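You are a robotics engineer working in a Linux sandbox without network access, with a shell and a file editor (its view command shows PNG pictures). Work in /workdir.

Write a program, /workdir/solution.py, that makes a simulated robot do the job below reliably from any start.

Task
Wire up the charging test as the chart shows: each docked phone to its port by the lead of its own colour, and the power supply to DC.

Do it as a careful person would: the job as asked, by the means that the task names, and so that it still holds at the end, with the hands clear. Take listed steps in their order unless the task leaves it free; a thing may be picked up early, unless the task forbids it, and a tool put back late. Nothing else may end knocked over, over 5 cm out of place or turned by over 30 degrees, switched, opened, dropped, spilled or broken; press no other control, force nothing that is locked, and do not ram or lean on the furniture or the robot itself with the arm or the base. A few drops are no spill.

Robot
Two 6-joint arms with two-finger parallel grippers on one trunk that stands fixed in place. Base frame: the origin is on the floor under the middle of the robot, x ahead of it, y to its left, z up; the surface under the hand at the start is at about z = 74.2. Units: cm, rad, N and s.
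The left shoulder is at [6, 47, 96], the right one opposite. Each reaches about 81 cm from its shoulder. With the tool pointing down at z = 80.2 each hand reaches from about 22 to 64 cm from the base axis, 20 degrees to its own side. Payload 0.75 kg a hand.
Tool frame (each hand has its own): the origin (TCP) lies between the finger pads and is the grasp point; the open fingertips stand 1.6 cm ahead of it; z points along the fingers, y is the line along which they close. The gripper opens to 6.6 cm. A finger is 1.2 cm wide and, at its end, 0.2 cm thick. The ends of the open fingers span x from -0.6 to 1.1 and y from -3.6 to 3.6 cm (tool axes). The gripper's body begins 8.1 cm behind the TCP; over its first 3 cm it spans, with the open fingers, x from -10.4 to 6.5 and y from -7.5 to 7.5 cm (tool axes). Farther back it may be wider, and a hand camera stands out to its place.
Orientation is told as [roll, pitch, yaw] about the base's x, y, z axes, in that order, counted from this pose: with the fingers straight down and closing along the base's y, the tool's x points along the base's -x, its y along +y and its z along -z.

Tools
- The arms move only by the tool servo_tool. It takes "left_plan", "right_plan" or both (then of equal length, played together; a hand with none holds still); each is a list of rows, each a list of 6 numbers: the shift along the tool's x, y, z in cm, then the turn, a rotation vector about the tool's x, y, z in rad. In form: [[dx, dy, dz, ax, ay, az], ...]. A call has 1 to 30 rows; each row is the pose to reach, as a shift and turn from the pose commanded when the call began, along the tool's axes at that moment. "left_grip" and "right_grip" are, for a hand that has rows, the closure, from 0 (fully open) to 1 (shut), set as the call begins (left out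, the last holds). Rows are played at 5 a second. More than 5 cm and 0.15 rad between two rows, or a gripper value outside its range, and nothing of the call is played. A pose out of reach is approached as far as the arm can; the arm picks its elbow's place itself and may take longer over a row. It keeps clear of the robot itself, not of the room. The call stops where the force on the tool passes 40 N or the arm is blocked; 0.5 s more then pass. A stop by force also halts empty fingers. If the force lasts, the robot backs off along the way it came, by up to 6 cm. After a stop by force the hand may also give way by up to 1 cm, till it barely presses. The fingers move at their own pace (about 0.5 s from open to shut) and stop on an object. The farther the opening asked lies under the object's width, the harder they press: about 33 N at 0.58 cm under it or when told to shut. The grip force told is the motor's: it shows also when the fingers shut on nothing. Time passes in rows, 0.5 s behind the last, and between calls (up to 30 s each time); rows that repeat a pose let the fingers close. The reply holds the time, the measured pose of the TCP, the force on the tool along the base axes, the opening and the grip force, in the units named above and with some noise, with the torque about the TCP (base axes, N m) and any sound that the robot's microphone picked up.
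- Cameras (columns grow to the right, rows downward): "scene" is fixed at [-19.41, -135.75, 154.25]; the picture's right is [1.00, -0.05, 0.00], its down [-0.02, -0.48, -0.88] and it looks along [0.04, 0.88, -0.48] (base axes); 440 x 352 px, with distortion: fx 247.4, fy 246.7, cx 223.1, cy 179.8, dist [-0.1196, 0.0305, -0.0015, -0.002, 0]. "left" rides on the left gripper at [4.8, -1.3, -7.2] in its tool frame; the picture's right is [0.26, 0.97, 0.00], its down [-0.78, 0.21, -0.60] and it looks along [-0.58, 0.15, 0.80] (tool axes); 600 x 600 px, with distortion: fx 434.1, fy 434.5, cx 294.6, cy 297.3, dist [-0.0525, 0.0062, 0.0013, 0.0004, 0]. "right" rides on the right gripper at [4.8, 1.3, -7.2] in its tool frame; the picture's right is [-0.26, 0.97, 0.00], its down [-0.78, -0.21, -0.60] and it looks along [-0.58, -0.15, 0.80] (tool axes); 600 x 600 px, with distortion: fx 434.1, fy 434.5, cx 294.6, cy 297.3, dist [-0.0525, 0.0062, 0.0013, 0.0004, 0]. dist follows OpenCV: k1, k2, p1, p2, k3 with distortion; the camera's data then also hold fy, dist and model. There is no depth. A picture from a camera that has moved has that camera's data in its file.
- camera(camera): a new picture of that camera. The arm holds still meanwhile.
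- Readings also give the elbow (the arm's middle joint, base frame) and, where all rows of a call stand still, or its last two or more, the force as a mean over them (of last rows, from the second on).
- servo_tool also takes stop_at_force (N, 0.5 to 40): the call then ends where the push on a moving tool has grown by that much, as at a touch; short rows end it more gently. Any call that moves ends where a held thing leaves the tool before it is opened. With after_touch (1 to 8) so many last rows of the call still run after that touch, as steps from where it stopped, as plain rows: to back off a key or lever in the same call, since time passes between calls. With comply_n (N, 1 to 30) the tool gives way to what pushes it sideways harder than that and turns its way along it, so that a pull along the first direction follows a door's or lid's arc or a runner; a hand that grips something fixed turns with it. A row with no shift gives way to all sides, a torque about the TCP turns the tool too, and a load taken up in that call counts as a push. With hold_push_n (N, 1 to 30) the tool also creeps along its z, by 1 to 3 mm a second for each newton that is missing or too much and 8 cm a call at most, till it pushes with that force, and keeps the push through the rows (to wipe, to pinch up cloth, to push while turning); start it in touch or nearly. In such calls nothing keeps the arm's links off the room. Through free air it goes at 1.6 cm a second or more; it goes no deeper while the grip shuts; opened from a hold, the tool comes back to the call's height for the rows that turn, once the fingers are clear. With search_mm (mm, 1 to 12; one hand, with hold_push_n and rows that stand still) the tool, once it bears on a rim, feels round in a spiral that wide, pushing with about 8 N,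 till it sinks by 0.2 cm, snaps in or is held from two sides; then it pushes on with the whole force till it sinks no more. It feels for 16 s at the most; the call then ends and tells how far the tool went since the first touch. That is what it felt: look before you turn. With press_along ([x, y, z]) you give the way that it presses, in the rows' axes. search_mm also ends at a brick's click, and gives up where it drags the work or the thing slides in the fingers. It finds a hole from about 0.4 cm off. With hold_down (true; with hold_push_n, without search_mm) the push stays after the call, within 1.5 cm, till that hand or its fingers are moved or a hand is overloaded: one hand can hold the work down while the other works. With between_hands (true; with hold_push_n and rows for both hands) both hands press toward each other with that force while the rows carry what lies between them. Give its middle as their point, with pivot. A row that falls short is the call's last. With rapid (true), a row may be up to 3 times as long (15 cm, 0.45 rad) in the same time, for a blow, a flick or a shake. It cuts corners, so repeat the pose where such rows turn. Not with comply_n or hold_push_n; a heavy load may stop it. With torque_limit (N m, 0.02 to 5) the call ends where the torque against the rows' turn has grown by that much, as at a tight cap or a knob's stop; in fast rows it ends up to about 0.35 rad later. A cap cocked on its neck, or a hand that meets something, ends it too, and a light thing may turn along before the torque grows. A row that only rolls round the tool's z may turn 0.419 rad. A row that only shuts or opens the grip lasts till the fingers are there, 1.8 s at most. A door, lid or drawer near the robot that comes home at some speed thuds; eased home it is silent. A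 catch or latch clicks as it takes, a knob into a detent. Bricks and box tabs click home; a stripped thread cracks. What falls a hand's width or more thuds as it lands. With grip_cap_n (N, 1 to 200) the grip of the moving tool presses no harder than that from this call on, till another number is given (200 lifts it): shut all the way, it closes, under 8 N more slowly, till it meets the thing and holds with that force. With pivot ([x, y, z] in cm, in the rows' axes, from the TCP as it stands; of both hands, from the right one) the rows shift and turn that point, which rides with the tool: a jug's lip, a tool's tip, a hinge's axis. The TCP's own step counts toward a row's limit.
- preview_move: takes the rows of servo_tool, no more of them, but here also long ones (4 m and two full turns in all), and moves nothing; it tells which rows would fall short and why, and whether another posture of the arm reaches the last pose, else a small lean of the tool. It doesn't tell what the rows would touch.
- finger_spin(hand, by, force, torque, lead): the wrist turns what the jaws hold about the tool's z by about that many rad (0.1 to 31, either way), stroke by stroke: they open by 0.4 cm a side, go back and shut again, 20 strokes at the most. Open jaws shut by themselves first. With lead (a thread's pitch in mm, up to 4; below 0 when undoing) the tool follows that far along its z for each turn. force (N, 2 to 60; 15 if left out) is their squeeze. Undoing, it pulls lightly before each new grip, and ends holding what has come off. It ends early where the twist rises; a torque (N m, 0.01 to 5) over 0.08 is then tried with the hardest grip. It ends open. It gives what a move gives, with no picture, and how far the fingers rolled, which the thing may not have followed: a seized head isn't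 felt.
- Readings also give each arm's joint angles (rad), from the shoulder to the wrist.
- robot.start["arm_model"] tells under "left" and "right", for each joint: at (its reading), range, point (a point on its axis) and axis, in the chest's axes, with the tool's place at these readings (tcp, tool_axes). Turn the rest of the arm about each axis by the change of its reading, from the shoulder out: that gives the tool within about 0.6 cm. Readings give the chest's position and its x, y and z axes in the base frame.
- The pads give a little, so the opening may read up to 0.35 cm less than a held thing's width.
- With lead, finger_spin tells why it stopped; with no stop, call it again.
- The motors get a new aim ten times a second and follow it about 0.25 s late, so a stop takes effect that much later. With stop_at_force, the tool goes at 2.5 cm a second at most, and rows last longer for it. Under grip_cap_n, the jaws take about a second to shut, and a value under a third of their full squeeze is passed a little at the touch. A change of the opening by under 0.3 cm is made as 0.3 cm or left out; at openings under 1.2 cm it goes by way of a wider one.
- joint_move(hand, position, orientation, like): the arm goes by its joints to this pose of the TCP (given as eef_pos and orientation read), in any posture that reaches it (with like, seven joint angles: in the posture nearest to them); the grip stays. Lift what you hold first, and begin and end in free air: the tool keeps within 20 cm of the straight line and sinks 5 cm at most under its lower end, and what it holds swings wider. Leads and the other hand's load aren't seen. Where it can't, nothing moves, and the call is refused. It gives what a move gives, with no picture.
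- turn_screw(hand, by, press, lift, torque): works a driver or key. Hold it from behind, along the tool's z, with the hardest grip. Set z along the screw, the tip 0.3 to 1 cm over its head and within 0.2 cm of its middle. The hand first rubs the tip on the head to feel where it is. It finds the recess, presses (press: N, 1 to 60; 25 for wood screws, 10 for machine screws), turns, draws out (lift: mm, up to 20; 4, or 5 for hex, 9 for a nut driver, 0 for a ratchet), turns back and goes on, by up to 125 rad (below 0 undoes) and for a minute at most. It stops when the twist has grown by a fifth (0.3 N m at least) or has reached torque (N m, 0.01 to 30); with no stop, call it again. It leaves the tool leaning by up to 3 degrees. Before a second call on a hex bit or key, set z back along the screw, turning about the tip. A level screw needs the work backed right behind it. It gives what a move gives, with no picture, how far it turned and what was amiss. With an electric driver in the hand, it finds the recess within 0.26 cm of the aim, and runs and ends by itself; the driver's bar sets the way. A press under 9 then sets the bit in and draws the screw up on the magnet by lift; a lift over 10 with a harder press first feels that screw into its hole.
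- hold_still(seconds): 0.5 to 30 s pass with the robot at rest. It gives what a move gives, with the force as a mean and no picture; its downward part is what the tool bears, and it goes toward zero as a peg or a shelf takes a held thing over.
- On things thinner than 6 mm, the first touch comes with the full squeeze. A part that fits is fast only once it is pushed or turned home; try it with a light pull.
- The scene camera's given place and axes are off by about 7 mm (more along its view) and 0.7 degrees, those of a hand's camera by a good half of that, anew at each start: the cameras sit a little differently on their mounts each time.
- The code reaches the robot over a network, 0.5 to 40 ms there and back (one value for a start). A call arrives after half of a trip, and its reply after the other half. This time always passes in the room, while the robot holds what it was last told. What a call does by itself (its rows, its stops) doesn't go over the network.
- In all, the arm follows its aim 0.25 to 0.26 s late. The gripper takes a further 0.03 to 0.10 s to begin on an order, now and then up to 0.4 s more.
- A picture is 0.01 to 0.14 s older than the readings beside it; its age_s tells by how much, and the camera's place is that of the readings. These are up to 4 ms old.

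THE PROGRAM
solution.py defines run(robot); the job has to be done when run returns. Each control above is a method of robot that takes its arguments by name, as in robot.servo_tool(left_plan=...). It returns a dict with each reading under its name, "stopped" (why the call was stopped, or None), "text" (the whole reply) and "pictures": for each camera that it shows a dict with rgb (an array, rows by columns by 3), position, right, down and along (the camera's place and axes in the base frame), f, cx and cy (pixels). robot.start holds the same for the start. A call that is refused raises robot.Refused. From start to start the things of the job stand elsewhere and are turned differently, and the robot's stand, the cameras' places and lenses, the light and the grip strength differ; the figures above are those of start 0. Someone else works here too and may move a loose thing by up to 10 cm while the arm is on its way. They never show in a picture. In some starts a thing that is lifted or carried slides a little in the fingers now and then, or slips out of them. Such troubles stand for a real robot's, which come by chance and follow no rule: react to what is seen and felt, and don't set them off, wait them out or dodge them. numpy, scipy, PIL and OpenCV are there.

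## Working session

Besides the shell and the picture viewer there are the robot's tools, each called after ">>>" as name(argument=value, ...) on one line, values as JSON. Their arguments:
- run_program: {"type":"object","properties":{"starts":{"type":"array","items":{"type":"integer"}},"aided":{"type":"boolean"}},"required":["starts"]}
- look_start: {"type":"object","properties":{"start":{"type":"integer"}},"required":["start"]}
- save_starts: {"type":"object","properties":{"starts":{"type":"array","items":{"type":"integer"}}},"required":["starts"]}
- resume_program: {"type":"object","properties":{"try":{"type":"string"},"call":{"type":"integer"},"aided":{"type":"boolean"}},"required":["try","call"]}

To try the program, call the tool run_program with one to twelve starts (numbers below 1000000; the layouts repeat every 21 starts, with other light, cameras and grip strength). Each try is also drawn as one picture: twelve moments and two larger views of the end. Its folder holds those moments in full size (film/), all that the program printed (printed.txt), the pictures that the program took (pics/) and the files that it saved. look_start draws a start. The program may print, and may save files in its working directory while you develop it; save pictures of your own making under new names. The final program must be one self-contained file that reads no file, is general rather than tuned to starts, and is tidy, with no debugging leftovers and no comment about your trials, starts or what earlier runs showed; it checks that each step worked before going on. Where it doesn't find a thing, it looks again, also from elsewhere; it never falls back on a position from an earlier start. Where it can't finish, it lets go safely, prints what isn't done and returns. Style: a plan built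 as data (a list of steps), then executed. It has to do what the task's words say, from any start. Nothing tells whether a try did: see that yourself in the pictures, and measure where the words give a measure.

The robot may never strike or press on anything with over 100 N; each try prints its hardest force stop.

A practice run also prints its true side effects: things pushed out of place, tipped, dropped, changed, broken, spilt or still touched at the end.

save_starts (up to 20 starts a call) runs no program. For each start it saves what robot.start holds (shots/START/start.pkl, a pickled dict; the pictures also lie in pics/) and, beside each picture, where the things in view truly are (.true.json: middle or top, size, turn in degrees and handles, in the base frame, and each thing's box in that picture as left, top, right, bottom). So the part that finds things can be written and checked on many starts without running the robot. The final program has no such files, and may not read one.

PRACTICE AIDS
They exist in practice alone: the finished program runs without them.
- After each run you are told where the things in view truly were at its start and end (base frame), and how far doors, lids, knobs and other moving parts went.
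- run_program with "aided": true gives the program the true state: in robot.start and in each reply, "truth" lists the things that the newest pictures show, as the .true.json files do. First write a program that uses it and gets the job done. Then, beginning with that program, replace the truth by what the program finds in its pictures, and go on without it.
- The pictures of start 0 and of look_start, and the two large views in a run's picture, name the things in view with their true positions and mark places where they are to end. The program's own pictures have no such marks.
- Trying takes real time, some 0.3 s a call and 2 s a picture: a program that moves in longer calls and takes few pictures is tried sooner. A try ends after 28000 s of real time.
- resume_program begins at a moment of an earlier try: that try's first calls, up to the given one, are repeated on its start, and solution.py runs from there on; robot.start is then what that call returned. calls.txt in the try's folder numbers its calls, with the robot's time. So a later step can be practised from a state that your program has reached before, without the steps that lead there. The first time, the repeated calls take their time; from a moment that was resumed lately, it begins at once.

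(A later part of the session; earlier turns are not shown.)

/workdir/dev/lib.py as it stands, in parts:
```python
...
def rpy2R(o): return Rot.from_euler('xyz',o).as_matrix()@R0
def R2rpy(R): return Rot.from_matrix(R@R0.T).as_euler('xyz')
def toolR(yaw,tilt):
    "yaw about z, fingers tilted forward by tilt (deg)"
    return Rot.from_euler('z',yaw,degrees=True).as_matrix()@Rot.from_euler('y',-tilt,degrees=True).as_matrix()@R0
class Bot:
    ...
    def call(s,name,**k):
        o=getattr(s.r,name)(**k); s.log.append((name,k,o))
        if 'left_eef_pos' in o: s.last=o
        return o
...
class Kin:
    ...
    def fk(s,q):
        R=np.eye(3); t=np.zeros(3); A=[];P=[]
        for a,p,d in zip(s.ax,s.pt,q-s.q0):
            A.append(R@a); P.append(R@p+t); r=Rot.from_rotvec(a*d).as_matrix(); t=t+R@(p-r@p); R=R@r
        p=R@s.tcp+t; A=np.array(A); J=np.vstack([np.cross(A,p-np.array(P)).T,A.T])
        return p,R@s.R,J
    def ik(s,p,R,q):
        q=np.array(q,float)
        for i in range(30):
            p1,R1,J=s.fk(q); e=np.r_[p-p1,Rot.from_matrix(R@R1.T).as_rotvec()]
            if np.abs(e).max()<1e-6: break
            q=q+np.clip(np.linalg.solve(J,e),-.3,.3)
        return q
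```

>>> run_program(starts=[0,7,15], aided=true)

```text
start 0: the program ran to its end; ended at 150 s after 160 calls; force stops 0; side effects: none; picture: runs/007_start0/film.png
truly, at the start (base frame, cm): red lead middle [38.0, -4.5, 74.4]; red slim plug middle [49.9, -3.6, 74.6], turned -108.0 degrees; red wide plug middle [47.2, -12.2, 74.6], turned -108.0 degrees; green lead middle [35.2, 26.4, 74.4]; green slim plug middle [46.9, 28.8, 74.6], turned -100.0 degrees; green wide plug middle [45.4, 20.0, 74.6], turned -100.0 degrees; yellow lead middle [31.2, 4.6, 74.3]; yellow slim plug middle [43.2, 5.4, 74.6], turned -109.0 degrees; yellow wide plug middle [40.0, -3.4, 74.7], turned -107.0 degrees; blue lead middle [28.0, -13.7, 74.3]; blue slim plug middle [38.3, -7.6, 74.6], turned -83.0 degrees; blue wide plug middle [39.5, -16.7, 74.6], turned -82.0 degrees; black lead middle [35.1, -27.1, 74.4]; black round plug middle [46.5, -30.9, 74.7], turned -131.0 degrees; black round plug middle [40.7, -37.7, 74.7], turned -131.0 degrees; docked phone middle [58.7, -21.9, 77.6], turned -97.0 degrees
truly, at the end (base frame, cm): red lead middle [38.0, -4.5, 74.4]; red wide plug middle [47.1, -12.2, 74.6], turned -108.0 degrees; green lead middle [35.2, 26.4, 74.4]; yellow slim plug middle [43.2, 5.4, 74.6], turned -109.0 degrees; blue lead middle [28.0, -13.7, 74.3]; blue wide plug middle [39.5, -16.7, 74.6], turned -82.0 degrees; black lead middle [35.1, -27.1, 74.4]; black round plug middle [46.5, -30.9, 74.7], turned -131.0 degrees; black round plug middle [40.7, -37.7, 74.7], turned -131.0 degrees; short parts rest middle [49.6, 43.7, 74.8], turned -97.0 degrees; phone battery middle [52.8, 40.7, 75.7], turned -97.0 degrees; docked phone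 middle [57.6, -30.8, 77.6], turned -97.0 degrees; docked phone middle [58.7, -21.9, 77.6], turned -97.0 degrees; freshly glued phone middle [40.8, -67.5, 76.1], turned -97.0 degrees; docked phone middle [63.4, 15.8, 77.6], turned -97.0 degrees
[54.51685189  2.2901069  74.2       ] -7.0
2.1 [29.92, 34.93, 99.53] [0.009, -0.155, -0.002]
3.6 [29.89, -34.87, 99.59] [-0.007, -0.152, -0.003]

start 7: the program ran to its end; ended at 149 s after 160 calls; force stops 0; side effects: none; picture: runs/007_start7/film.png
truly, at the start (base frame, cm): red lead middle [28.5, 8.8, 74.5]; red slim plug middle [37.0, 17.9, 74.6], turned -63.0 degrees; red wide plug middle [40.4, 8.4, 74.6], turned -70.0 degrees; green lead middle [24.5, 29.1, 74.4]; green slim plug middle [34.7, 35.2, 74.6], turned -81.0 degrees; green wide plug middle [36.2, 26.4, 74.6], turned -81.0 degrees; yellow lead middle [30.8, 24.7, 74.4]; yellow slim plug middle [40.0, 32.3, 74.6], turned -73.0 degrees; yellow wide plug middle [42.8, 23.7, 74.6], turned -73.0 degrees; blue lead middle [33.3, 10.0, 74.5]; blue slim plug middle [44.8, 12.6, 74.6], turned -100.0 degrees; blue wide plug middle [43.4, 3.6, 74.6], turned -98.0 degrees; black lead middle [33.0, -5.1, 74.4]; black round plug middle [45.0, -4.5, 74.7], turned -109.0 degrees; black round plug middle [42.0, -13.0, 74.7], turned -109.0 degrees; docked phone middle [56.3, 24.6, 77.6], turned -90.0 degrees
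truly, at the end (base frame, cm): red wide plug middle [40.4, 8.4, 74.6], turned -70.0 degrees; blue lead middle [33.2, 10.0, 74.5]; blue slim plug middle [44.7, 12.6, 74.6], turned -99.0 degrees; blue wide plug middle [43.4, 3.6, 74.6], turned -98.0 degrees; black lead middle [33.0, -5.1, 74.4]; freshly glued phone middle [43.7, -51.8, 76.1], turned -90.0 degrees; docked phone middle [56.4, 33.6, 77.6], turned -90.0 degrees; docked phone middle [56.3, 24.6, 77.6], turned -90.0 degrees; short parts rest middle [39.5, 59.7, 74.8], turned -90.0 degrees; lilac back glass middle [53.7, -51.9, 75.7], turned -90.0 degrees; ribbed wooden rest middle [53.7, -51.9, 74.9], turned -90.0 degrees; end stop middle [43.2, -62.3, 75.0], turned -90.0 degrees; end stop middle [51.7, -62.4, 75.0], turned -90.0 degrees; windowed silicone pad middle [63.7, -52.0, 75.8], turned -90.0 degrees
[49.2  1.1 74.2] 0.0
1.6 [29.96, 34.85, 99.62] [0.005, -0.152, -0.002]
3.8 [29.9, -34.92, 99.54] [-0.007, -0.155, 0.002]

start 15: the program ran to its end; ended at 152 s after 160 calls; force stops 0; side effects: none; picture: runs/007_start15/film.png
truly, at the start (base frame, cm): red lead middle [33.9, 7.2, 74.6]; red slim plug middle [45.7, 8.0, 74.6], turned -110.0 degrees; red wide plug middle [42.9, -0.6, 74.6], turned -109.0 degrees; green lead middle [29.0, 34.8, 74.4]; green slim plug middle [40.9, 34.9, 74.6], turned -111.0 degrees; green wide plug middle [37.6, 26.5, 74.6], turned -111.0 degrees; yellow lead middle [34.9, 15.5, 74.4]; yellow slim plug middle [43.9, 23.3, 74.6], turned -71.0 degrees; yellow wide plug middle [46.9, 14.8, 74.6], turned -71.0 degrees; blue lead middle [37.2, -16.0, 74.5]; blue slim plug middle [46.2, -8.7, 74.6], turned -67.0 degrees; blue wide plug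 middle [49.7, -17.0, 74.6], turned -67.0 degrees; black lead middle [30.5, -16.4, 74.1]; black round plug middle [42.5, -15.6, 74.7], turned -108.0 degrees; black round plug middle [39.6, -24.2, 74.7], turned -108.0 degrees; docked phone middle [63.3, -8.9, 77.6], turned -79.0 degrees
truly, at the end (base frame, cm): red lead middle [33.9, 7.2, 74.6]; red slim plug middle [45.7, 8.0, 74.6], turned -110.0 degrees; yellow lead middle [34.9, 15.5, 74.4]; yellow wide plug middle [46.8, 15.0, 74.6], turned -71.0 degrees; blue lead middle [37.1, -16.0, 74.5]; blue wide plug middle [49.6, -16.9, 74.6], turned -66.0 degrees; black lead middle [30.5, -16.4, 74.1]; black round plug middle [42.5, -15.6, 74.7], turned -108.0 degrees; black round plug middle [39.6, -24.2, 74.7], turned -108.0 degrees; short parts rest middle [34.5, 50.7, 74.8], turned -79.0 degrees; docked phone middle [56.2, 28.4, 77.6], turned -79.0 degrees; docked phone middle [57.9, 19.6, 77.6], turned -79.0 degrees; docked phone middle [65.0, -17.8, 77.6], turned -79.0 degrees; freshly glued phone middle [60.3, -57.9, 76.1], turned -79.0 degrees
[53.56371656  3.97885029 74.2       ] 11.0
1.6 [29.93, 34.88, 99.58] [0.005, -0.152, 0.0]
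3.3 [29.89, -34.9, 99.59] [-0.011, -0.155, 0.002]
```

```bash
cd /workdir; cat > dev/an1.py <<'E'
import sys; sys.path.insert(0,'dev')
from lib import *
np.set_printoptions(precision=4,suppress=True,linewidth=170)
import matplotlib
E
python3 dev/an1.py; cat > dev/plot.py <<'E'
import numpy as np,cv2
def scatter(xs,ys,title='',size=(400,300),cols=None):
    im=np.full((size[1],size[0],3),255,np.uint8); X=np.concatenate(xs);Y=np.concatenate(ys)
    x0,x1,y0,y1=X.min(),X.max(),Y.min(),Y.max(); 
    f=lambda x,y:(int(10+(x-x0)/(x1-x0+1e-12)*(size[0]-20)),int(size[1]-10-(y-y0)/(y1-y0+1e-12)*(size[1]-45)))
    cv2.line(im,f(0,y0),f(0,y1),(200,200,200)); cv2.line(im,f(x0,0),f(x1,0),(200,200,200))
    C=[(0,0,255),(0,160,0),(255,0,0),(0,160,200),(200,0,200),(0,0,0)]
    for i,(x,y) in enumerate(zip(xs,ys)):
        for a,b in zip(x,y): cv2.circle(im,f(a,b),2,C[i%6],-1)
    cv2.putText(im,title,(5,12),0,.45,0,1); cv2.putText(im,f'x {x0:.3g}..{x1:.3g} y {y0:.3g}..{y1:.3g}',(5,28),0,.45,0,1); cv2.rectangle(im,(0,0),(size[0]-1,size[1]-1),0)
    return im
E
cat > dev/an1.py <<'E'
import sys; sys.path.insert(0,'dev')
from lib import *; from plot import *
np.set_printoptions(precision=4,suppress=True,linewidth=170)
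D=[]
for s in (0,7,15):
    st,O,yaw,rec=pickle.load(open(f'runs/007_start{s}/rec.pkl','rb'))
    for h in('left','right'):
        K=Kin(st['arm_model'][h]); rows=[]; qp=None; fe=[]
        for hh,p,R,o in rec:
            if hh!=h or o['pictures']: continue
            qr=np.array(o[h+'_joint angles'])[K.k]; pm=np.array(o[h+'_eef_pos']); Rm=rpy2R(o[h+'_orientation'])
            p1,R1,J=K.fk(qr); fe.append(p1-pm)
            q=K.ik(pm,Rm,qr); qc=K.ik(p,R,qr)
            tau=J.T@np.r_[np.array(o[h+'_ft_force'])/100,o[h+'_moment']]
            if qp is not None: rows.append(np.r_[qc-q,tau,q-qp])
            qp=q
        rows=np.array(rows); D.append(rows); print(s,h,'fk err',np.mean(fe,0),np.std(fe,0))
        print('  kp',np.array([np.polyfit(rows[:,j],rows[:,6+j],1) for j in range(6)]).T)
ims=[scatter([d[:,j] for d in D],[d[:,6+j] for d in D],f'j{j} tau vs qc-q',(330,260)) for j in range(6)]
ims2=[scatter([np.clip(d[:,12+j],-.03,.03) for d in D],[d[:,j] for d in D],f'j{j} qc-q vs dq',(330,260)) for j in range(6)]
cv2.imwrite('dev/z.png',np.vstack([np.hstack(ims),np.hstack(ims2)]))
E
python3 dev/an1.py
```

```text
0 left fk err [ 0.0044 -0.0007  0.0013] [0.0245 0.0357 0.0334]
  kp [[-19.7374 -21.8872 -73.3722   1.392   36.1427   0.0447]
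 [ -0.0785  -0.3153  -0.4964   0.0168   0.2058   0.0078]]
0 right fk err [-0.0102 -0.0109 -0.0112] [0.0232 0.0299 0.0418]
  kp [[-10.0718  -9.0171 -66.1631  -0.4152  37.3838   0.8167]
 [ -0.1058  -0.0882  -0.205    0.0381   0.238    0.0051]]
7 left fk err [0.0002 0.0009 0.0014] [0.0283 0.0291 0.0274]
  kp [[ -33.7982  -37.2051 -104.8303   -3.5969   11.8341   -2.4505]
 [  -0.1461   -0.4931   -0.815     0.0209    0.188     0.0085]]
7 right fk err [ 0.0014  0.0127 -0.0041] [0.0308 0.0316 0.03  ]
  kp [[ -38.14    -29.3463 -108.9026    0.6575   31.2178   -0.0087]
 [  -0.0808   -0.3299   -0.5031    0.0358    0.1655   -0.0039]]
15 left fk err [-0.0051 -0.0135  0.0054] [0.0326 0.0265 0.0326]
  kp [[-15.6715 -10.9313 -77.9608   1.5     16.4116   0.4422]
 [ -0.1366  -0.1327  -0.312    0.0412   0.2342   0.0084]]
15 right fk err [ 0.0015 -0.0098  0.0005] [0.0347 0.0308 0.0332]
  kp [[-36.2348 -12.7628 -78.2265  -0.6807  34.667   -0.1129]
 [ -0.1254  -0.1909  -0.4962   0.0397   0.328    0.0003]]Traceback (most recent call last):
  File "/workdir/dev/an1.py", line 4, in <module>
    import matplotlib
ModuleNotFoundError: No module named 'matplotlib'
```

View /workdir/dev/z.png

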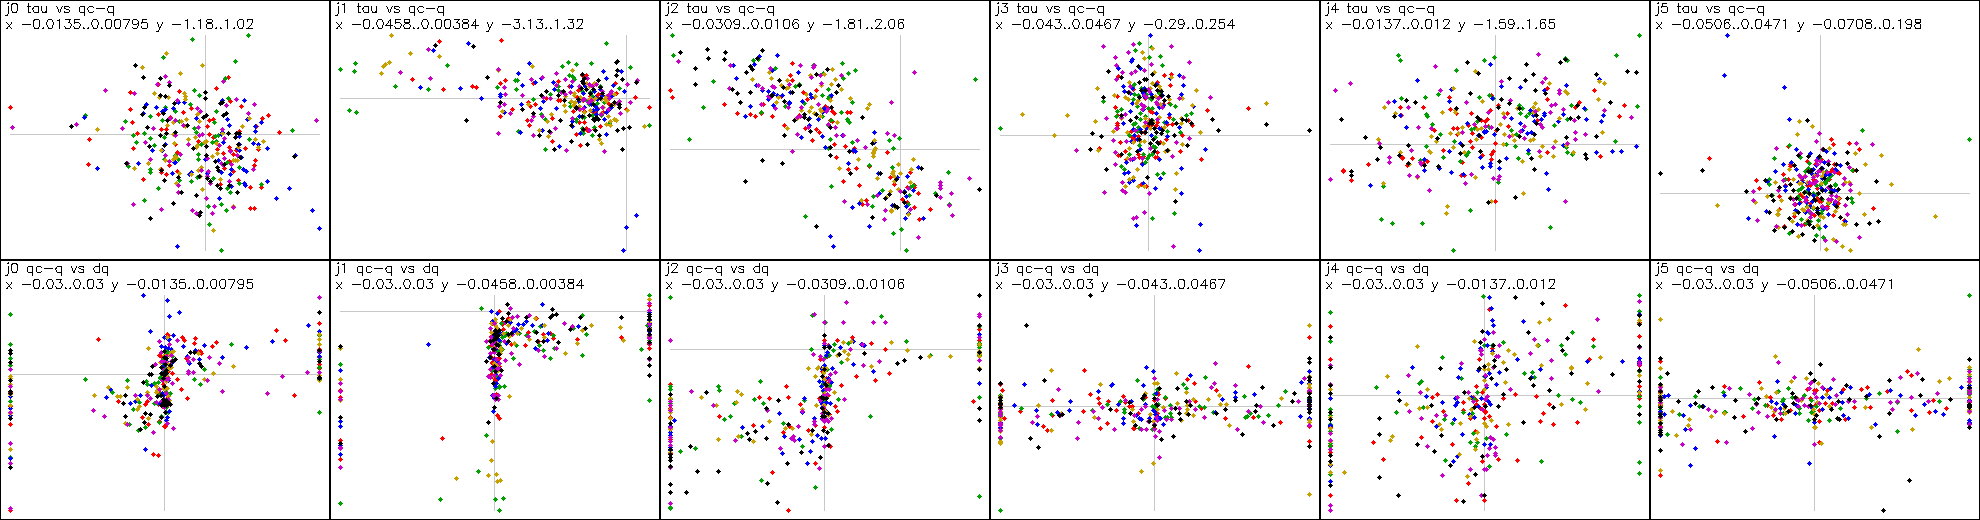

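```bash
cd /workdir; cat > dev/an2.py <<'E'
import sys; sys.path.insert(0,'dev')
from lib import *
np.set_printoptions(precision=1,suppress=True,linewidth=200)
st,O,yaw,rec=pickle.load(open(f'runs/007_start7/rec.pkl','rb'))
h='left'; K=Kin(st['arm_model'][h]); qp=None; n=0
for hh,p,R,o in rec:
    if hh!=h: continue
    qr=np.array(o[h+'_joint angles'])[K.k]; pm=np.array(o[h+'_eef_pos']); Rm=rpy2R(o[h+'_orientation'])
    p1,R1,J=K.fk(qr)
    q=K.ik(pm,Rm,qr); qc=K.ik(p,R,qr)
    tau=J.T@np.r_[np.array(o[h+'_ft_force'])/100,0,0,0]+J[3:].T@o[h+'_moment']
    if qp is not None and n<30: print('c' if o['pictures'] else ' ','dq',(qr-qp)*1e3,'e',(qc-qr)*1e3,'tau',tau*10,'F',np.array(o[h+'_ft_force']),'ep',(p-pm)*10)
    qp=qr; n+=1
print(qr)
E
python3 dev/an2.py | sed 's/  */ /g'
```

```text
 dq [ 269. 265. -119. -47. -115. 298.] e [ 2.5 -0.3 -16.5 -7.2 -6.2 6.8] tau [-4. 5.7 17. -0.7 9.6 0.3] F [-2.1 3.3 -1.2] ep [ 4.8 -4.3 5.5]Traceback (most recent call last):
  File "/workdir/dev/an2.py", line 8, in <module>
    qr=np.array(o[h+'_joint angles'])[K.k]; pm=np.array(o[h+'_eef_pos']); Rm=rpy2R(o[h+'_orientation'])
                ~^^^^^^^^^^^^^^^^^^^
KeyError: 'left_joint angles'
```

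```bash
cd /workdir; sed -i 's/if hh!=h: continue/if hh!=h or o["pictures"]: continue/' dev/an2.py; python3 dev/an2.py | sed 's/  */ /g'; python3 -c "
import pickle
st,O,yaw,rec=pickle.load(open('runs/007_start7/rec.pkl','rb'))
print([k for k in rec[3][3]], {k:v for k,v in rec[3][3]['pictures']['left'].items() if k!='rgb'})"
```

```text
 dq [ 269. 265. -119. -47. -115. 298.] e [ 2.5 -0.3 -16.5 -7.2 -6.2 6.8] tau [-4. 5.7 17. -0.7 9.6 0.3] F [-2.1 3.3 -1.2] ep [ 4.8 -4.3 5.5]
 dq [ 83. 325. -3. -314. -269. 675.] e [ 2. -3.4 -13.4 -7.7 -8.1 7.5] tau [-1. 0.6 9.9 1.7 6.5 0.4] F [-2.2 2. 0.9] ep [ 4.3 -5.6 4.9]
 dq [-195. -12. 340. -824. -611. 112.] e [-2.2 -8. 2.6 5.3 -3.7 -7.8] tau [ 2.8 -0.6 -3.2 0.8 -1. 0.9] F [ 0. -1.4 -0.1] ep [0.4 0.3 2.1]
 dq [ -2. 180. -269. 308. 171. -89.] e [ 4.6 -3.4 -13.8 -5.9 4.4 1.7] tau [-4.8 -2.5 8.3 1.1 3.8 0.4] F [-2. 2.6 1.6] ep [ 4.5 -5. 5.2]
 dq [-10. 0. 0. 15. -5. -23.] e [ -1.8 -11.6 -9.9 8.7 -3.2 -10. ] tau [ 3.3 1.8 2.3 0.3 0.1 -0.2] F [-0.8 -0.5 -0.2] ep [ 4.9 -3.9 7.4]
 dq [0. 0. 0. 0. 0. 0.] e [ -0.5 -14.5 -7.5 9.4 1.9 -7. ] tau [-2.5 3.4 2.6 -0. 2.1 -0.1] F [ 0.2 0.4 -0.6] ep [ 3.9 -3. 7.9]
 dq [ 0. 0. 0. -5. 0. 9.] e [ 3.3 -13.2 -6.2 9.3 5.3 -11.7] tau [-2.3 4.1 -0.2 0.2 -0.9 0.4] F [ 1. 0.1 -1.4] ep [ 2.5 -3.4 7. ]
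 dq [ 3. 0. 0. 40. 5. -31.] e [ 6.8 -16.8 -5. -0. 7.6 4.1] tau [-2.2 5.3 -0.2 -0.6 -1.2 -0.4] F [ 1.3 0.1 -1.8] ep [ 2.5 -4. 8.7]
 dq [ 16. 0. 2. -10. 5. 28.] e [ 3. -19.4 -1.4 8.2 4.7 -7.5] tau [ 3.5 -2.9 -10.1 -0.8 -4.4 0.1] F [ 1.7 -2. -0.4] ep [ 1.5 -2.5 8.1]
 dq [ 5. 0. -12. 29. 26. -25.] e [ 1.5 -5.7 -15.3 9.9 5.1 -14.6] tau [-5.3 -1.9 10.2 1. 4.7 0.3] F [-2.3 3. 1.6] ep [ 4.3 -4.5 6.1]
 dq [19. 0. -9. -5. 11. 14.] e [ 4.9 -1.9 -12.4 -5.4 3.8 3.6] tau [-0.9 -1.7 5.5 0.8 1.9 0. ] F [-1.6 1.4 1.1] ep [ 3.6 -4.2 4.3]
 dq [ 7. 5. -2. -5. 3. 7.] e [ 0.5 -5.1 -13.3 2. 1.4 -7.5] tau [-3.8 -1.5 8.7 1.3 3.9 0.4] F [-2. 2.4 1.4] ep [ 4.2 -4.3 5.3]
 dq [ -7. 0. 0. 14. -8. -24.] e [ -2.1 -8.9 -11.7 7.4 -1.1 -10.7] tau [ 2.5 2.6 5.4 0.5 1.7 -0.4] F [-1.4 0.1 0. ] ep [ 4.7 -3.1 6.3]
 dq [ 0. 0. -17. 14. 8. -21.] e [ 3.4 -7.3 -14.5 -0.2 2.9 1.4] tau [-5. 2.5 8.4 1. 3.1 0.2] F [-1.1 2.2 0.1] ep [ 4.8 -5.3 6.7]
 dq [ 0. 0. 0. 3. -5. 0.] e [-2.1 -6.5 -9. -7.3 -8.1 3.4] tau [-1.6 -1.3 6.7 0.6 4.4 0.1] F [-1.8 1.4 1.3] ep [ 5.2 -3.5 5.3]
 dq [ -5. 2. 0. -1. -14. -9.] e [ -2.9 -2.5 -12.4 13.7 3. -13.2] tau [-1.6 -4.7 2.2 -0.4 3.4 -0.2] F [-1.1 1. 1.8] ep [ 3.9 -2.2 3.9]
 dq [ 0. 0. 9. -4. -2. -3.] e [ -2.4 -16.1 -0.1 -2.4 0.6 -2.8] tau [ 3.3 2.8 -4.9 0.1 -3.2 0.3] F [ 1.2 -1.8 -1.4] ep [ 2.4 -0.8 7. ]
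 dq [ 0. 0. 7. -42. 0. 34.] e [ 2.1 -19.8 0.4 0.5 -3.8 -5. ] tau [ 0.2 0.4 -8.5 -1.1 -2.3 0.1] F [ 2.3 -1.7 -1. ] ep [ 1.7 -3.5 8.3]
 dq [0. 0. 0. 0. 0. 0.] e [ 2.1 -19.8 0.4 0.5 -3.8 -5. ] tau [ 3.5 0.9 -10.2 -1.1 -4. 0. ] F [ 2.3 -2.6 -1.4] ep [ 1.7 -3.5 8.3]
 dq [ 248. -257. -311. 768. 744. -488.] e [ 5.3 -25.8 -18.2 -3.3 6.4 3.1] tau [-1.5 11.3 9. -0.4 -0.1 -0.3] F [ 0.2 0.5 -3.1] ep [ 1.5 -4.3 15.4]
 dq [ 54. 274. -51. -260. -176. 574.] e [ 1.6 0.9 -19.5 -2.2 -3.5 1.5] tau [-3.6 1.5 11.5 1.2 8.3 0.2] F [-1.7 3. 0.8] ep [ 3.4 -6.9 5.3]
 dq [-122. -50. 409. -527. -608. -117.] e [ -2.9 -26.9 0.6 -4.4 -4.4 -3.1] tau [ 2.7 2. -11.4 -1.1 -4.2 -0. ] F [ 2.4 -3.3 -1.8] ep [ 3.1 -2.9 11.1]
 dq [ -33. 165. -292. 159. 184. 9.] e [ -2.4 -4.4 -16.5 -3.5 5.2 2.2] tau [-3.9 -0.1 9.8 1.2 4.3 0. ] F [-1.9 2.9 1. ] ep [ 5.2 -4. 6.7]
 dq [-13. 7. -3. -2. 0. 2.] e [ -1.9 -3.1 -17.7 1.4 -1.7 -8.4] tau [-4. 0.3 10.4 0.7 6.9 -0.2] F [-2. 2.6 1.3] ep [ 5.7 -4.6 6. ]
 dq [ -5. 0. 0. 9. -13. -27.] e [ -6. -4.8 -17.7 13.7 -1.5 -22.6] tau [-3.5 0.3 10.2 0.7 6.4 -0.3] F [-2. 2.5 1.3] ep [ 6.2 -3.7 6.4]
 dq [-1. 4. 0. -7. -3. 7.] e [ -1.2 -2.5 -17.7 1.7 3.8 -3.1] tau [-4.1 -2.9 8. 1. 4.3 0.2] F [-1.9 2.8 1.6] ep [ 5. -4.3 6. ]
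 dq [ 0. 0. 0. -2. 0. -8.] e [ -4. -22.7 -0.6 -5.1 0.6 -3.3] tau [ 2.2 -0. -5. -0.1 -3.4 0.3] F [ 0.9 -1.3 -0.7] ep [ 4.4 -1.5 11.4]
 dq [-6. 0. 0. 0. 0. -7.] e [ -0.5 -14.5 -11.1 -6. 5.2 6.8] tau [-2.8 7.4 7.4 0.3 1.7 -0.4] F [-0.4 1.3 -1.3] ep [ 5.6 -3.5 10.6]
 dq [ 0. 0. 0. -24. 3. 33.] e [ 3.8 -10.1 -10.5 -4.8 6.2 1.5] tau [-3.8 3.3 9.8 1.2 3.5 0. ] F [-1.5 2.4 0.1] ep [ 3.4 -4. 8.4]
[ 0.5 -0.4 2.2 -0.1 1.2 0.6]
['stopped', 'text', 'taken', 'truth', 'pictures'] {'position': array([ 24.84,  23.69, 102.06]), 'right': array([-0.2524,  0.9672, -0.0278]), 'down': array([0.6766, 0.197 , 0.7096]), 'along': array([ 0.6918,  0.1602, -0.7041]), 'f': 434.1, 'cx': 294.6, 'cy': 297.3, 'fy': 434.5, 'dist': array([-0.0525,  0.0062,  0.0013,  0.0004,  0.    ]), 'model': 'radial', 'age_s': 0.02}
```

```bash
cd /workdir; cat > dev/an2.py <<'E'
import sys; sys.path.insert(0,'dev')
from lib import *
np.set_printoptions(precision=1,suppress=True,linewidth=200)
st,O,yaw,rec=pickle.load(open(f'runs/007_start15/rec.pkl','rb'))
h='right'; K=Kin(st['arm_model'][h]); qp=None; n=0
for hh,p,R,o in rec:
    if hh!=h or o['pictures']: continue
    qr=np.array(o[h+'_joint angles'])[K.k]; pm=np.array(o[h+'_eef_pos']); Rm=rpy2R(o[h+'_orientation'])
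    q=K.ik(pm,Rm,qr); qc=K.ik(p,R,qr)
    if qp is not None and 39<n<58: print('dqc',(qc-qcp)*1e3,'dq',(q-qp)*1e3,'e',(qc-q)*1e3,'er',Rot.from_matrix(R@Rm.T).as_rotvec()*1e3)
    if n==50: print(np.round(q*100))
    qp=q; qcp=qc; n+=1
E
python3 dev/an2.py | sed 's/  */ /g'
```

```text
dqc [ -94.7 11.4 361.3 -43.1 -573.4 -361.7] dq [ -90.5 -1.6 335.2 -39.9 -562.1 -351.5] e [ -1.7 -11.5 4.7 -0.4 -2.9 -4. ] er [ 6.3 -6.8 2.7]
dqc [ 160. 309.2 -341.1 -407. 194.6 962.4] dq [ 158.7 304.9 -316.2 -409.9 183.3 962.2] e [ -0.4 -7.2 -20.2 2.5 8.4 -3.8] er [15.9 -9.6 -2.4]
dqc [-138. 35.7 -34.1 88.1 -188. -403.4] dq [-137.8 32.6 -26.7 85. -180.7 -395.8] e [ -0.6 -4.1 -27.5 5.6 1.2 -11.4] er [ 21.7 -15.7 6.3]
dqc [ 0. -0.2 3.1 2.8 -4.6 4.1] dq [-0.2 2.6 -4.6 0.8 -2. 0.4] e [ -0.4 -6.9 -19.8 7.5 -1.4 -7.6] er [ 22.8 -12. 3.5]
dqc [ -6.4 1.9 -9.4 21.1 7.5 -16.6] dq [ -2.7 0.7 -7.3 26.6 1.9 -15.6] e [ -4. -5.6 -21.9 2.1 4.1 -8.6] er [ 15.5 -14.5 0.9]
dqc [ -3.7 10.9 -22.7 10.3 15.3 -16.7] dq [ -3.8 12.3 -26.1 13.7 16.8 -21.8] e [ -3.9 -7. -18.6 -1.2 2.6 -3.5] er [ 15.8 -15.8 -1.3]
dqc [ -1.2 -19.7 45.1 2.3 -19.7 -6.1] dq [ -0.8 -1.2 37.9 0.4 -16.5 -5.8] e [ -4.3 -25.6 -11.4 0.7 -0.6 -3.8] er [ 28.3 -22.7 -1. ]
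dqc [ -5.5 3.3 -6.6 19.4 -3.2 -33.8] dq [ -7.6 -0.1 0.6 19.6 -4.1 -37.8] e [ -2.1 -22.2 -18.6 0.5 0.3 0.3] er [ 32.1 -24.7 -2.7]
dqc [ 0.1 2.4 -3.2 -10.1 1.9 5.9] dq [ 0.7 0.4 -0.9 -8.6 -1. 6.8] e [ -2.8 -20.1 -20.9 -1. 3.3 -0.6] er [ 28.7 -24.7 -3.1]
dqc [ 2.3 24.2 -53.1 34.1 24. -24.6] dq [ -0.6 2.4 -46.4 34. 24.8 -23.1] e [ 0.1 1.7 -27.5 -0.9 2.5 -2. ] er [ 16.8 -15.7 1.4]
dqc [ -2.5 9.6 -16.7 4.2 4.7 -4.5] dq [ 0.2 11.9 -20.7 4. 4.1 -4.2] e [ -2.6 -0.6 -23.6 -0.6 3.1 -2.4] er [ 15. -14.3 -1.3]
[ 90. 92. 109. -40. 81. 93.]
dqc [ 3.7 5.3 -13.4 -6.7 19. 13.1] dq [ 0.1 6.1 -11.2 -4.7 11.1 9.9] e [ 1. -1.5 -25.7 -2.6 11. 0.8] er [ 11.2 -13.8 -2.6]
dqc [ 0.5 12.1 -28.1 10.3 17.1 -4.9] dq [ -0.1 14.6 -34.6 6.9 30.4 -0.8] e [ 1.7 -4. -19.2 0.7 -2.3 -3.4] er [ 19.1 -15.2 5.2]
dqc [ -4.3 3.9 -19.4 31.8 20. -25.1] dq [ 0.2 1.5 -9.2 26.9 6. -13.5] e [ -2.8 -1.6 -29.5 5.6 11.7 -15. ] er [ 11.7 -11.1 4.6]
dqc [ 3.5 11. -18.6 -12.6 8.8 4.2] dq [ 0.3 10.8 -24.6 -1.1 15.1 -11. ] e [ 0.4 -1.4 -23.5 -5.9 5.4 0.2] er [ 11.9 -17.2 0.5]
dqc [ -4.1 24.5 -53.3 7.4 35.8 -2.2] dq [ 0.1 24.5 -50.9 0.3 35.4 3.2] e [ -3.8 -1.4 -25.9 1.1 5.8 -5.1] er [ 15.2 -13.7 -1.6]
dqc [ -0. -7.7 27.3 -12.6 -34.5 27.9] dq [ -0.7 -0.3 0.9 -3.8 -16.7 14.4] e [ -3.1 -8.8 0.5 -7.7 -11.9 8.3] er [ 15.4 -15.7 -3.7]
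dqc [0. 0. 0. 0. 0. 0.] dq [0. 0. 0. 0. 0. 0.] e [ -3.1 -8.8 0.5 -7.7 -11.9 8.3] er [ 15.4 -15.7 -3.7]
```

```bash
cd /workdir; cat > solution.py <<'E'
import sys, os, json
sys.path.insert(0,'/workdir/dev')
from lib import *
def run(robot):
    b=Bot(robot); rng=np.random.default_rng(1); rec=[]; cmd={}
    def goto(h,p,R,grip=None,hold=1,tag=''):
        p0,Rm=cmd[h]; d=Rm.T@(p-p0); w=Rot.from_matrix(Rm.T@R).as_rotvec()
        n=int(max(1,np.ceil(np.linalg.norm(d)/3),np.ceil(np.linalg.norm(w)/.1)))
        rows=[list(map(float,np.r_[d,w]*(i+1)/n)) for i in range(n)]; rows+=[rows[-1]]*hold
        k={h+'_plan':rows}
        if grip is not None: k[h+'_grip']=grip
        o=b.call('servo_tool',**k); cmd[h]=(p,R); rec.append((h,p,R,o,tag))
        if o['stopped'] or 'reach' in o['text']: print(o['stopped'])
        return o
    def cam(h): rec.append((h,*cmd[h],b.cam(h),'cam'))
    for h,s in(('left',1),('right',-1)):
        p=np.array([30,s*35,100.]); R=toolR(0,10)
        o=b.call('joint_move',hand=h,position=list(p),orientation=list(R2rpy(R))); cmd[h]=(p,R)
    for h,P in(('left',[49,13]),('right',[47,-22]),('left',[47,0.5])):
        R=toolR(-7,30); K=Kin(robot.start['arm_model'][h]); p=np.array(P+[80.])
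        goto(h,p,R,grip=.8); cam(h)
        for z in (77,76.5,76,75.5,75,74.5,74,73.5,73,72.5):
            p=np.array(P+[z]); o=goto(h,p,R,hold=4,tag='press')
            if o[h+'_ft_force'][2]>20: break
        cam(h)
        for i in range(16):
            goto(h,p+rng.uniform(-1,1,3)*[.9,.9,.4],Rot.from_rotvec(rng.uniform(-1,1,3)*.03).as_matrix()@R,hold=4,tag='press')
            if i%4==0: cam(h)
        goto(h,np.array(P+[82.]),R); goto(h,np.array([30,(35 if h=='left' else -35),100.]),R)
    pickle.dump((robot.start,rec),open('rec.pkl','wb'))
E
```

```text
(no output)
```

>>> run_program(starts=[0])

```text
start 0: the program ran to its end; ended at 120 s after 91 calls; force stops 3, the hardest at 50 N; side effects: none; picture: runs/008_start0/film.png
truly, at the start (base frame, cm): red lead middle [38.0, -4.5, 74.4]; red slim plug middle [49.9, -3.6, 74.6], turned -108.0 degrees; red wide plug middle [47.2, -12.2, 74.6], turned -108.0 degrees; green lead middle [35.2, 26.4, 74.4]; green slim plug middle [46.9, 28.8, 74.6], turned -100.0 degrees; green wide plug middle [45.4, 20.0, 74.6], turned -100.0 degrees; yellow lead middle [31.2, 4.6, 74.3]; yellow slim plug middle [43.2, 5.4, 74.6], turned -109.0 degrees; yellow wide plug middle [40.0, -3.4, 74.7], turned -107.0 degrees; blue lead middle [28.0, -13.7, 74.3]; blue slim plug middle [38.3, -7.6, 74.6], turned -83.0 degrees; blue wide plug middle [39.5, -16.7, 74.6], turned -82.0 degrees; black lead middle [35.1, -27.1, 74.4]; black round plug middle [46.5, -30.9, 74.7], turned -131.0 degrees; black round plug middle [40.7, -37.7, 74.7], turned -131.0 degrees; docked phone middle [58.7, -21.9, 77.6], turned -97.0 degrees
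truly, at the end (base frame, cm): red lead middle [38.0, -4.5, 74.4]; red slim plug middle [49.9, -3.6, 74.6], turned -108.0 degrees; green lead middle [35.2, 26.4, 74.4]; yellow slim plug middle [43.2, 5.4, 74.6], turned -109.0 degrees; black lead middle [35.1, -27.1, 74.4]; black round plug middle [46.5, -30.9, 74.7], turned -131.0 degrees; black round plug middle [40.7, -37.7, 74.7], turned -131.0 degrees; docked phone middle [57.6, -30.8, 77.6], turned -97.0 degrees; short parts rest middle [49.6, 43.7, 74.8], turned -97.0 degrees; docked phone middle [58.7, -21.9, 77.6], turned -97.0 degrees; freshly glued phone middle [40.8, -67.5, 76.1], turned -97.0 degrees
stopped in row 3 (left hand): the force on the tool passed its limit at 50 N (the readings are from after the stop); the commanded pose is now the measured one
stopped in row 3 (right hand): the force on the tool passed its limit at 40 N (the readings are from after the stop); the commanded pose is now the measured one
stopped in row 3 (left hand): the force on the tool passed its limit at 46 N (the readings are from after the stop); the commanded pose is now the measured one
```

```bash
cd /workdir; cat > dev/an3.py <<'E'
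import sys; sys.path.insert(0,'dev')
from lib import *
np.set_printoptions(precision=1,suppress=True,linewidth=200)
st,rec=pickle.load(open(f'runs/008_start0/rec.pkl','rb'))
bad={'left':0,'right':0}
for h,p,R,o,tag in rec:
    if o['pictures']: continue
    K=Kin(st['arm_model'][h])
    if o['stopped']: bad[h]=1; print('STOP',o[h+'_eef_pos'],o[h+'_ft_force'])
    if bad[h]: continue
    qr=np.array(o[h+'_joint angles'])[K.k]; pm=np.array(o[h+'_eef_pos']); Rm=rpy2R(o[h+'_orientation'])
    q=K.ik(pm,Rm,qr); qc=K.ik(p,R,qr); J=K.fk(q)[2]
    tau=J[:3].T@np.array(o[h+'_ft_force'])/100+J[3:].T@o[h+'_moment']
    print(h[0],p,pm,'F',np.array(o[h+'_ft_force']),'e',(qc-q)*1e3,'tau',tau)
E
python3 dev/an3.py | sed 's/  */ /g'
```

```text
l [49. 13. 80.] [48.4 13.5 79.3] F [-2.1 3. 1.8] e [ -2.9 -0.3 -20.9 0.3 -2.5 -5.8] tau [-0.6 -0.3 0.8 0.1 0.7 0. ]
l [49 13 77] [48.4 13.4 76.4] F [-2.1 2.1 1.9] e [ -3.2 -2.1 -17.4 1.6 -2.8 -5.9] tau [-0.3 -0.4 0.6 0.1 0.5 0. ]
l [49. 13. 76.5] [48.4 13.4 76.2] F [-9. 5.3 10.2] e [ -4.1 4.8 -18.3 0.9 -6.8 -0.7] tau [ 0.8 -3.3 1.1 0.2 1.1 -0. ]
l [49 13 76] [48.4 13.3 76.2] F [-14.1 10.5 19.4] e [ -6. 14.8 -19.5 -0.1 -14.4 3.7] tau [ 0.3 -6.7 1.2 0.2 2.1 -0. ]
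l [49. 13. 75.5] [48.4 13.3 76.2] F [-21.8 15. 25.9] e [ -8.3 25.1 -21.4 0.5 -20.7 9.9] tau [ 1.1 -8.3 2.8 0.4 3.1 -0.1]
l [49. 13.8 75.2] [48.4 13.2 76.2] F [-17.7 8.7 26.7] e [-19.7 24.4 -12.3 6.5 -13.2 -2. ] tau [ 2.3 -10.3 -0.3 0.2 1.6 -0.1]
STOP [48.61, 12.88, 76.23] [1.0, -2.7, 3.5]
r [ 47. -22. 80.] [ 46.4 -22.5 79.4] F [-2.5 -1.2 1.9] e [ 1.4 -3.8 -9.6 -28.8 -9.1 21.4] tau [ 0.1 -0.4 0.6 0.1 0.4 0. ]
r [ 47 -22 77] [ 46.4 -22.5 76.3] F [-2.5 -1.2 1.7] e [ 1.4 -8.4 -8.6 -28.1 -6.7 24.6] tau [ 0. -0.2 0.8 0.2 0.4 0. ]
r [ 47. -22. 76.5] [ 46.4 -22.4 76.1] F [-6.9 -4.6 9.9] e [ -0.3 -0.5 -9.2 -35.4 -11.9 32.3] tau [-0.1 -2.9 1. 0.1 1.1 -0. ]
r [ 47 -22 76] [ 46.5 -22.4 76.1] F [-17.1 -8.9 21.3] e [ -2.4 10.1 -10.9 -34.6 -16.9 37.4] tau [ 0.8 -6. 2.7 0.4 2.1 -0.1]
r [ 46.3 -21.8 75.9] [ 46.4 -22.4 76.1] F [-9.7 -7.1 21.9] e [ 6.4 2.1 5.3 -21.2 -28. 29.1] tau [-0.4 -7.6 -0.2 -0.2 1.8 -0.1]
STOP [46.47, -22.32, 76.08] [-3.2, -1.0, 6.7]
STOP [46.24, -0.16, 76.37] [2.1, -2.5, 0.7]
```

```bash
cd /workdir; cat > dev/an1.py <<'E'
import sys; sys.path.insert(0,'dev')
from lib import *; from plot import *
np.set_printoptions(precision=4,suppress=True,linewidth=170)
IM=[]
for hyp in (0,1):
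  D=[]
  for s in (0,7,15):
    st,O,yaw,rec=pickle.load(open(f'runs/007_start{s}/rec.pkl','rb'))
    for h in('left','right'):
        K=Kin(st['arm_model'][h]); rows=[]; qp=None; fe=[]; prev=None
        for hh,p,R,o in rec:
            if hh!=h or o['pictures']: continue
            qr=np.array(o[h+'_joint angles'])[K.k]; pm=np.array(o[h+'_eef_pos']); Rm=rpy2R(o[h+'_orientation'])
            if prev is None: pc,Rc=p,R
            else:
                p0,Ra,Rmp=prev; d=Ra.T@(p-p0); w=Rot.from_matrix(Ra.T@R).as_rotvec(); A=Rmp if hyp else Rc
                pc=pc+A@d; Rc=Rot.from_rotvec(A@w).as_matrix()@Rc
            prev=(p,R,Rm)
            q=K.ik(pm,Rm,qr); qc=K.ik(pc,Rc,qr)
            if qp is not None: rows.append(np.r_[qc-q,q-qp])
            qp=q
        rows=np.array(rows); D.append(rows); print(hyp,s,h,'last',rows[-1,:6]*1e3, np.round(pc-pm,2))
  IM.append(np.hstack([scatter([np.clip(d[:,6+j],-.03,.03) for d in D],[d[:,j] for d in D],f'j{j} qc-q vs dq',(330,260)) for j in range(6)]))
cv2.imwrite('dev/z.png',np.vstack(IM))
E
python3 dev/an1.py
```

```text
0 0 left last [-13.5413 -18.2425   2.4677   5.9545   0.0309 -12.8996] [-0.01  0.3   0.4 ]
0 0 right last [  6.0233 -12.1217   4.5698   1.9941  -9.2787   9.5732] [-0.08  0.19  0.2 ]
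0 7 left last [ -8.3991 -13.6918  -6.5453   2.2971   4.435   -5.9114] [0.11 0.15 0.56]
0 7 right last [ -7.4603 -15.6653  -1.2706   8.0422   2.3405 -13.6954] [-0.05 -0.09  0.44]
0 15 left last [-13.3792 -16.5163  -2.036    6.864    5.8757 -13.3545] [-0.01  0.28  0.48]
0 15 right last [-9.2656 -7.9853 -3.7829  0.3019  1.6993 -8.2832] [ 0.14 -0.2   0.33]
1 0 left last [-11.0071 -34.3618  21.2018  -9.4031 -13.3832 -14.2719] [-0.14  0.62  0.29]
1 0 right last [ -6.4922  -4.4115 -35.3456   6.2601  25.2365  -8.5419] [0.36 0.12 1.18]
1 7 left last [-24.1627 -50.5246  26.2939  11.4182  -8.5824 -38.7883] [-0.44  0.74  0.49]
1 7 right last [-26.0117  -9.8344 -19.7692  16.279   16.835  -38.5377] [ 0.28 -0.31  0.83]
1 15 left last [-11.6734 -40.0789  22.036   -0.9796  -3.3459 -21.9831] [-0.42  0.63  0.37]
1 15 right last [-45.6626 -15.8048  -6.7861  40.1964   9.1382 -52.1695] [ 0.11 -0.48  0.56]
```

View /workdir/dev/z.png

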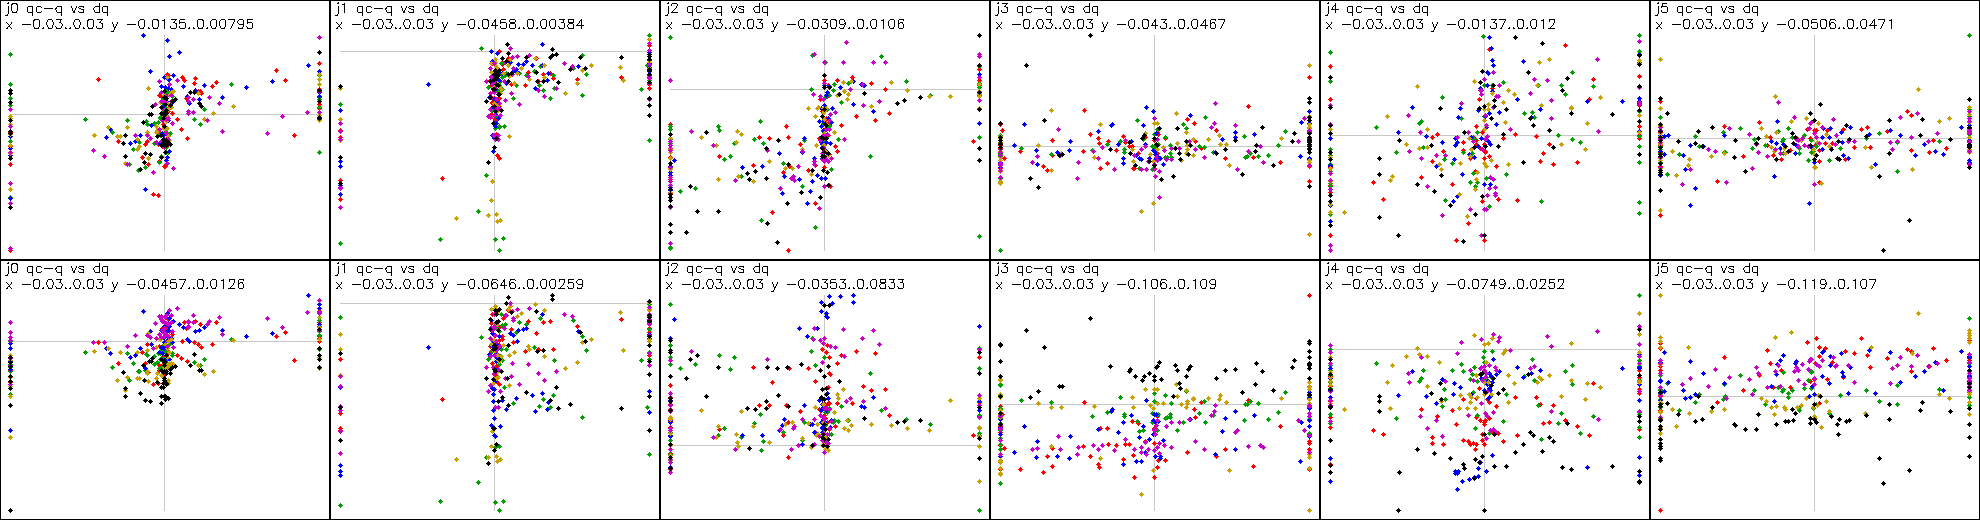

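```bash
cd /workdir; cat > solution.py <<'E'
import sys, os, json
sys.path.insert(0,'/workdir/dev')
from lib import *
def run(robot):
    b=Bot(robot); rng=np.random.default_rng(1); rec=[]; cmd={}
    def goto(h,p,R,grip=None,hold=0,tag=''):
        p0,Rm=cmd[h]; d=Rm.T@(p-p0); w=Rot.from_matrix(Rm.T@R).as_rotvec()
        n=int(max(1,np.ceil(np.linalg.norm(d)/3),np.ceil(np.linalg.norm(w)/.1)))
        rows=[list(map(float,np.r_[d,w]*(i+1)/n)) for i in range(n)]; rows+=[rows[-1]]*hold
        k={h+'_plan':rows}
        if grip is not None: k[h+'_grip']=grip
        o=b.call('servo_tool',**k); cmd[h]=(p,R); rec.append((h,p,R,o,tag))
        if o['stopped'] or 'reach' in o['text']: print(o['stopped'])
        return o
    h='left'; p=np.array([46,12,82.]); R=toolR(-7,30)
    o=b.call('joint_move',hand=h,position=list(p),orientation=list(R2rpy(R))); cmd[h]=(p,R); rec.append((h,p,R,o,'jm'))
    for ax in range(3):
        for sg in (1,-1):
            for i in range(30):
                p=p+np.eye(3)[ax]*sg*.03; goto(h,p,R,tag=ax)
    for sg in (1,-1):
        for i in range(20):
            R=Rot.from_rotvec([0,0,sg*.002]).as_matrix()@R; goto(h,p,R,tag=3)
    pickle.dump((robot.start,rec),open('rec.pkl','wb'))
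E
```

```text
(no output)
```

>>> run_program(starts=[0])

```text
start 0: the program ran to its end; ended at 162 s after 221 calls; force stops 0; side effects: none; picture: runs/009_start0/film.png
truly, at the start (base frame, cm): red lead middle [38.0, -4.5, 74.4]; red slim plug middle [49.9, -3.6, 74.6], turned -108.0 degrees; red wide plug middle [47.2, -12.2, 74.6], turned -108.0 degrees; green lead middle [35.2, 26.4, 74.4]; green slim plug middle [46.9, 28.8, 74.6], turned -100.0 degrees; green wide plug middle [45.4, 20.0, 74.6], turned -100.0 degrees; yellow lead middle [31.2, 4.6, 74.3]; yellow slim plug middle [43.2, 5.4, 74.6], turned -109.0 degrees; yellow wide plug middle [40.0, -3.4, 74.7], turned -107.0 degrees; blue lead middle [28.0, -13.7, 74.3]; blue slim plug middle [38.3, -7.6, 74.6], turned -83.0 degrees; blue wide plug middle [39.5, -16.7, 74.6], turned -82.0 degrees; black lead middle [35.1, -27.1, 74.4]; black round plug middle [46.5, -30.9, 74.7], turned -131.0 degrees; black round plug middle [40.7, -37.7, 74.7], turned -131.0 degrees; docked phone middle [58.7, -21.9, 77.6], turned -97.0 degrees
truly, at the end (base frame, cm): red lead middle [38.0, -4.5, 74.4]; red slim plug middle [49.9, -3.6, 74.6], turned -108.0 degrees; red wide plug middle [47.2, -12.2, 74.6], turned -108.0 degrees; green lead middle [35.2, 26.4, 74.4]; green slim plug middle [46.9, 28.8, 74.6], turned -100.0 degrees; green wide plug middle [45.4, 20.0, 74.6], turned -100.0 degrees; yellow lead middle [31.2, 4.6, 74.3]; yellow slim plug middle [43.2, 5.4, 74.6], turned -109.0 degrees; yellow wide plug middle [40.0, -3.4, 74.7], turned -107.0 degrees; blue lead middle [28.0, -13.7, 74.3]; blue slim plug middle [38.3, -7.6, 74.6], turned -83.0 degrees; blue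 wide plug middle [39.5, -16.7, 74.6], turned -82.0 degrees; black lead middle [35.1, -27.1, 74.4]; black round plug middle [46.5, -30.9, 74.7], turned -131.0 degrees; black round plug middle [40.7, -37.7, 74.7], turned -131.0 degrees; docked phone middle [62.3, 6.9, 77.6], turned -97.0 degrees
```

```bash
cd /workdir; cat >> dev/plot.py <<'E'
def lines(Y,title='',size=(640,240)):
    im=np.full((size[1],size[0],3),255,np.uint8); Y=np.array(Y); y0,y1=Y.min(),Y.max()
    C=[(0,0,255),(0,160,0),(255,0,0),(0,160,200),(200,0,200),(0,0,0)]
    for i,y in enumerate(Y):
        p=np.c_[np.linspace(5,size[0]-5,len(y)),size[1]-5-(y-y0)/(y1-y0+1e-12)*(size[1]-25)]
        cv2.polylines(im,[p.astype(np.int32)],False,C[i%6],1,cv2.LINE_AA)
    cv2.putText(im,f'{title} {y0:.3g}..{y1:.3g}',(5,12),0,.45,0,1); cv2.rectangle(im,(0,0),(size[0]-1,size[1]-1),0); return im
E
cat > dev/an4.py <<'E'
import sys; sys.path.insert(0,'dev')
from lib import *; from plot import *
st,rec=pickle.load(open(f'runs/009_start0/rec.pkl','rb'))
h='left';K=Kin(st['arm_model'][h]); Q=[];QC=[];P=[];PC=[]
for h,p,R,o,tag in rec:
    qr=np.array(o[h+'_joint angles'])[K.k]; pm=np.array(o[h+'_eef_pos']); Rm=rpy2R(o[h+'_orientation'])
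    Q.append(K.ik(pm,Rm,qr)); QC.append(K.ik(p,R,qr)); P.append(pm); PC.append(p)
Q,QC,P,PC=map(np.array,(Q,QC,P,PC))
ims=[lines([(QC[:,j]-QC[0,j])*1e3,(Q[:,j]-QC[0,j])*1e3],f'j{j}') for j in range(6)]+[lines([PC[:,j],P[:,j]],'xyz'[j]) for j in range(3)]
cv2.imwrite('dev/z.png',np.vstack([np.hstack(ims[i:i+3]) for i in (0,3,6)]))
E
python3 dev/an4.py
```

```text
(no output)
```

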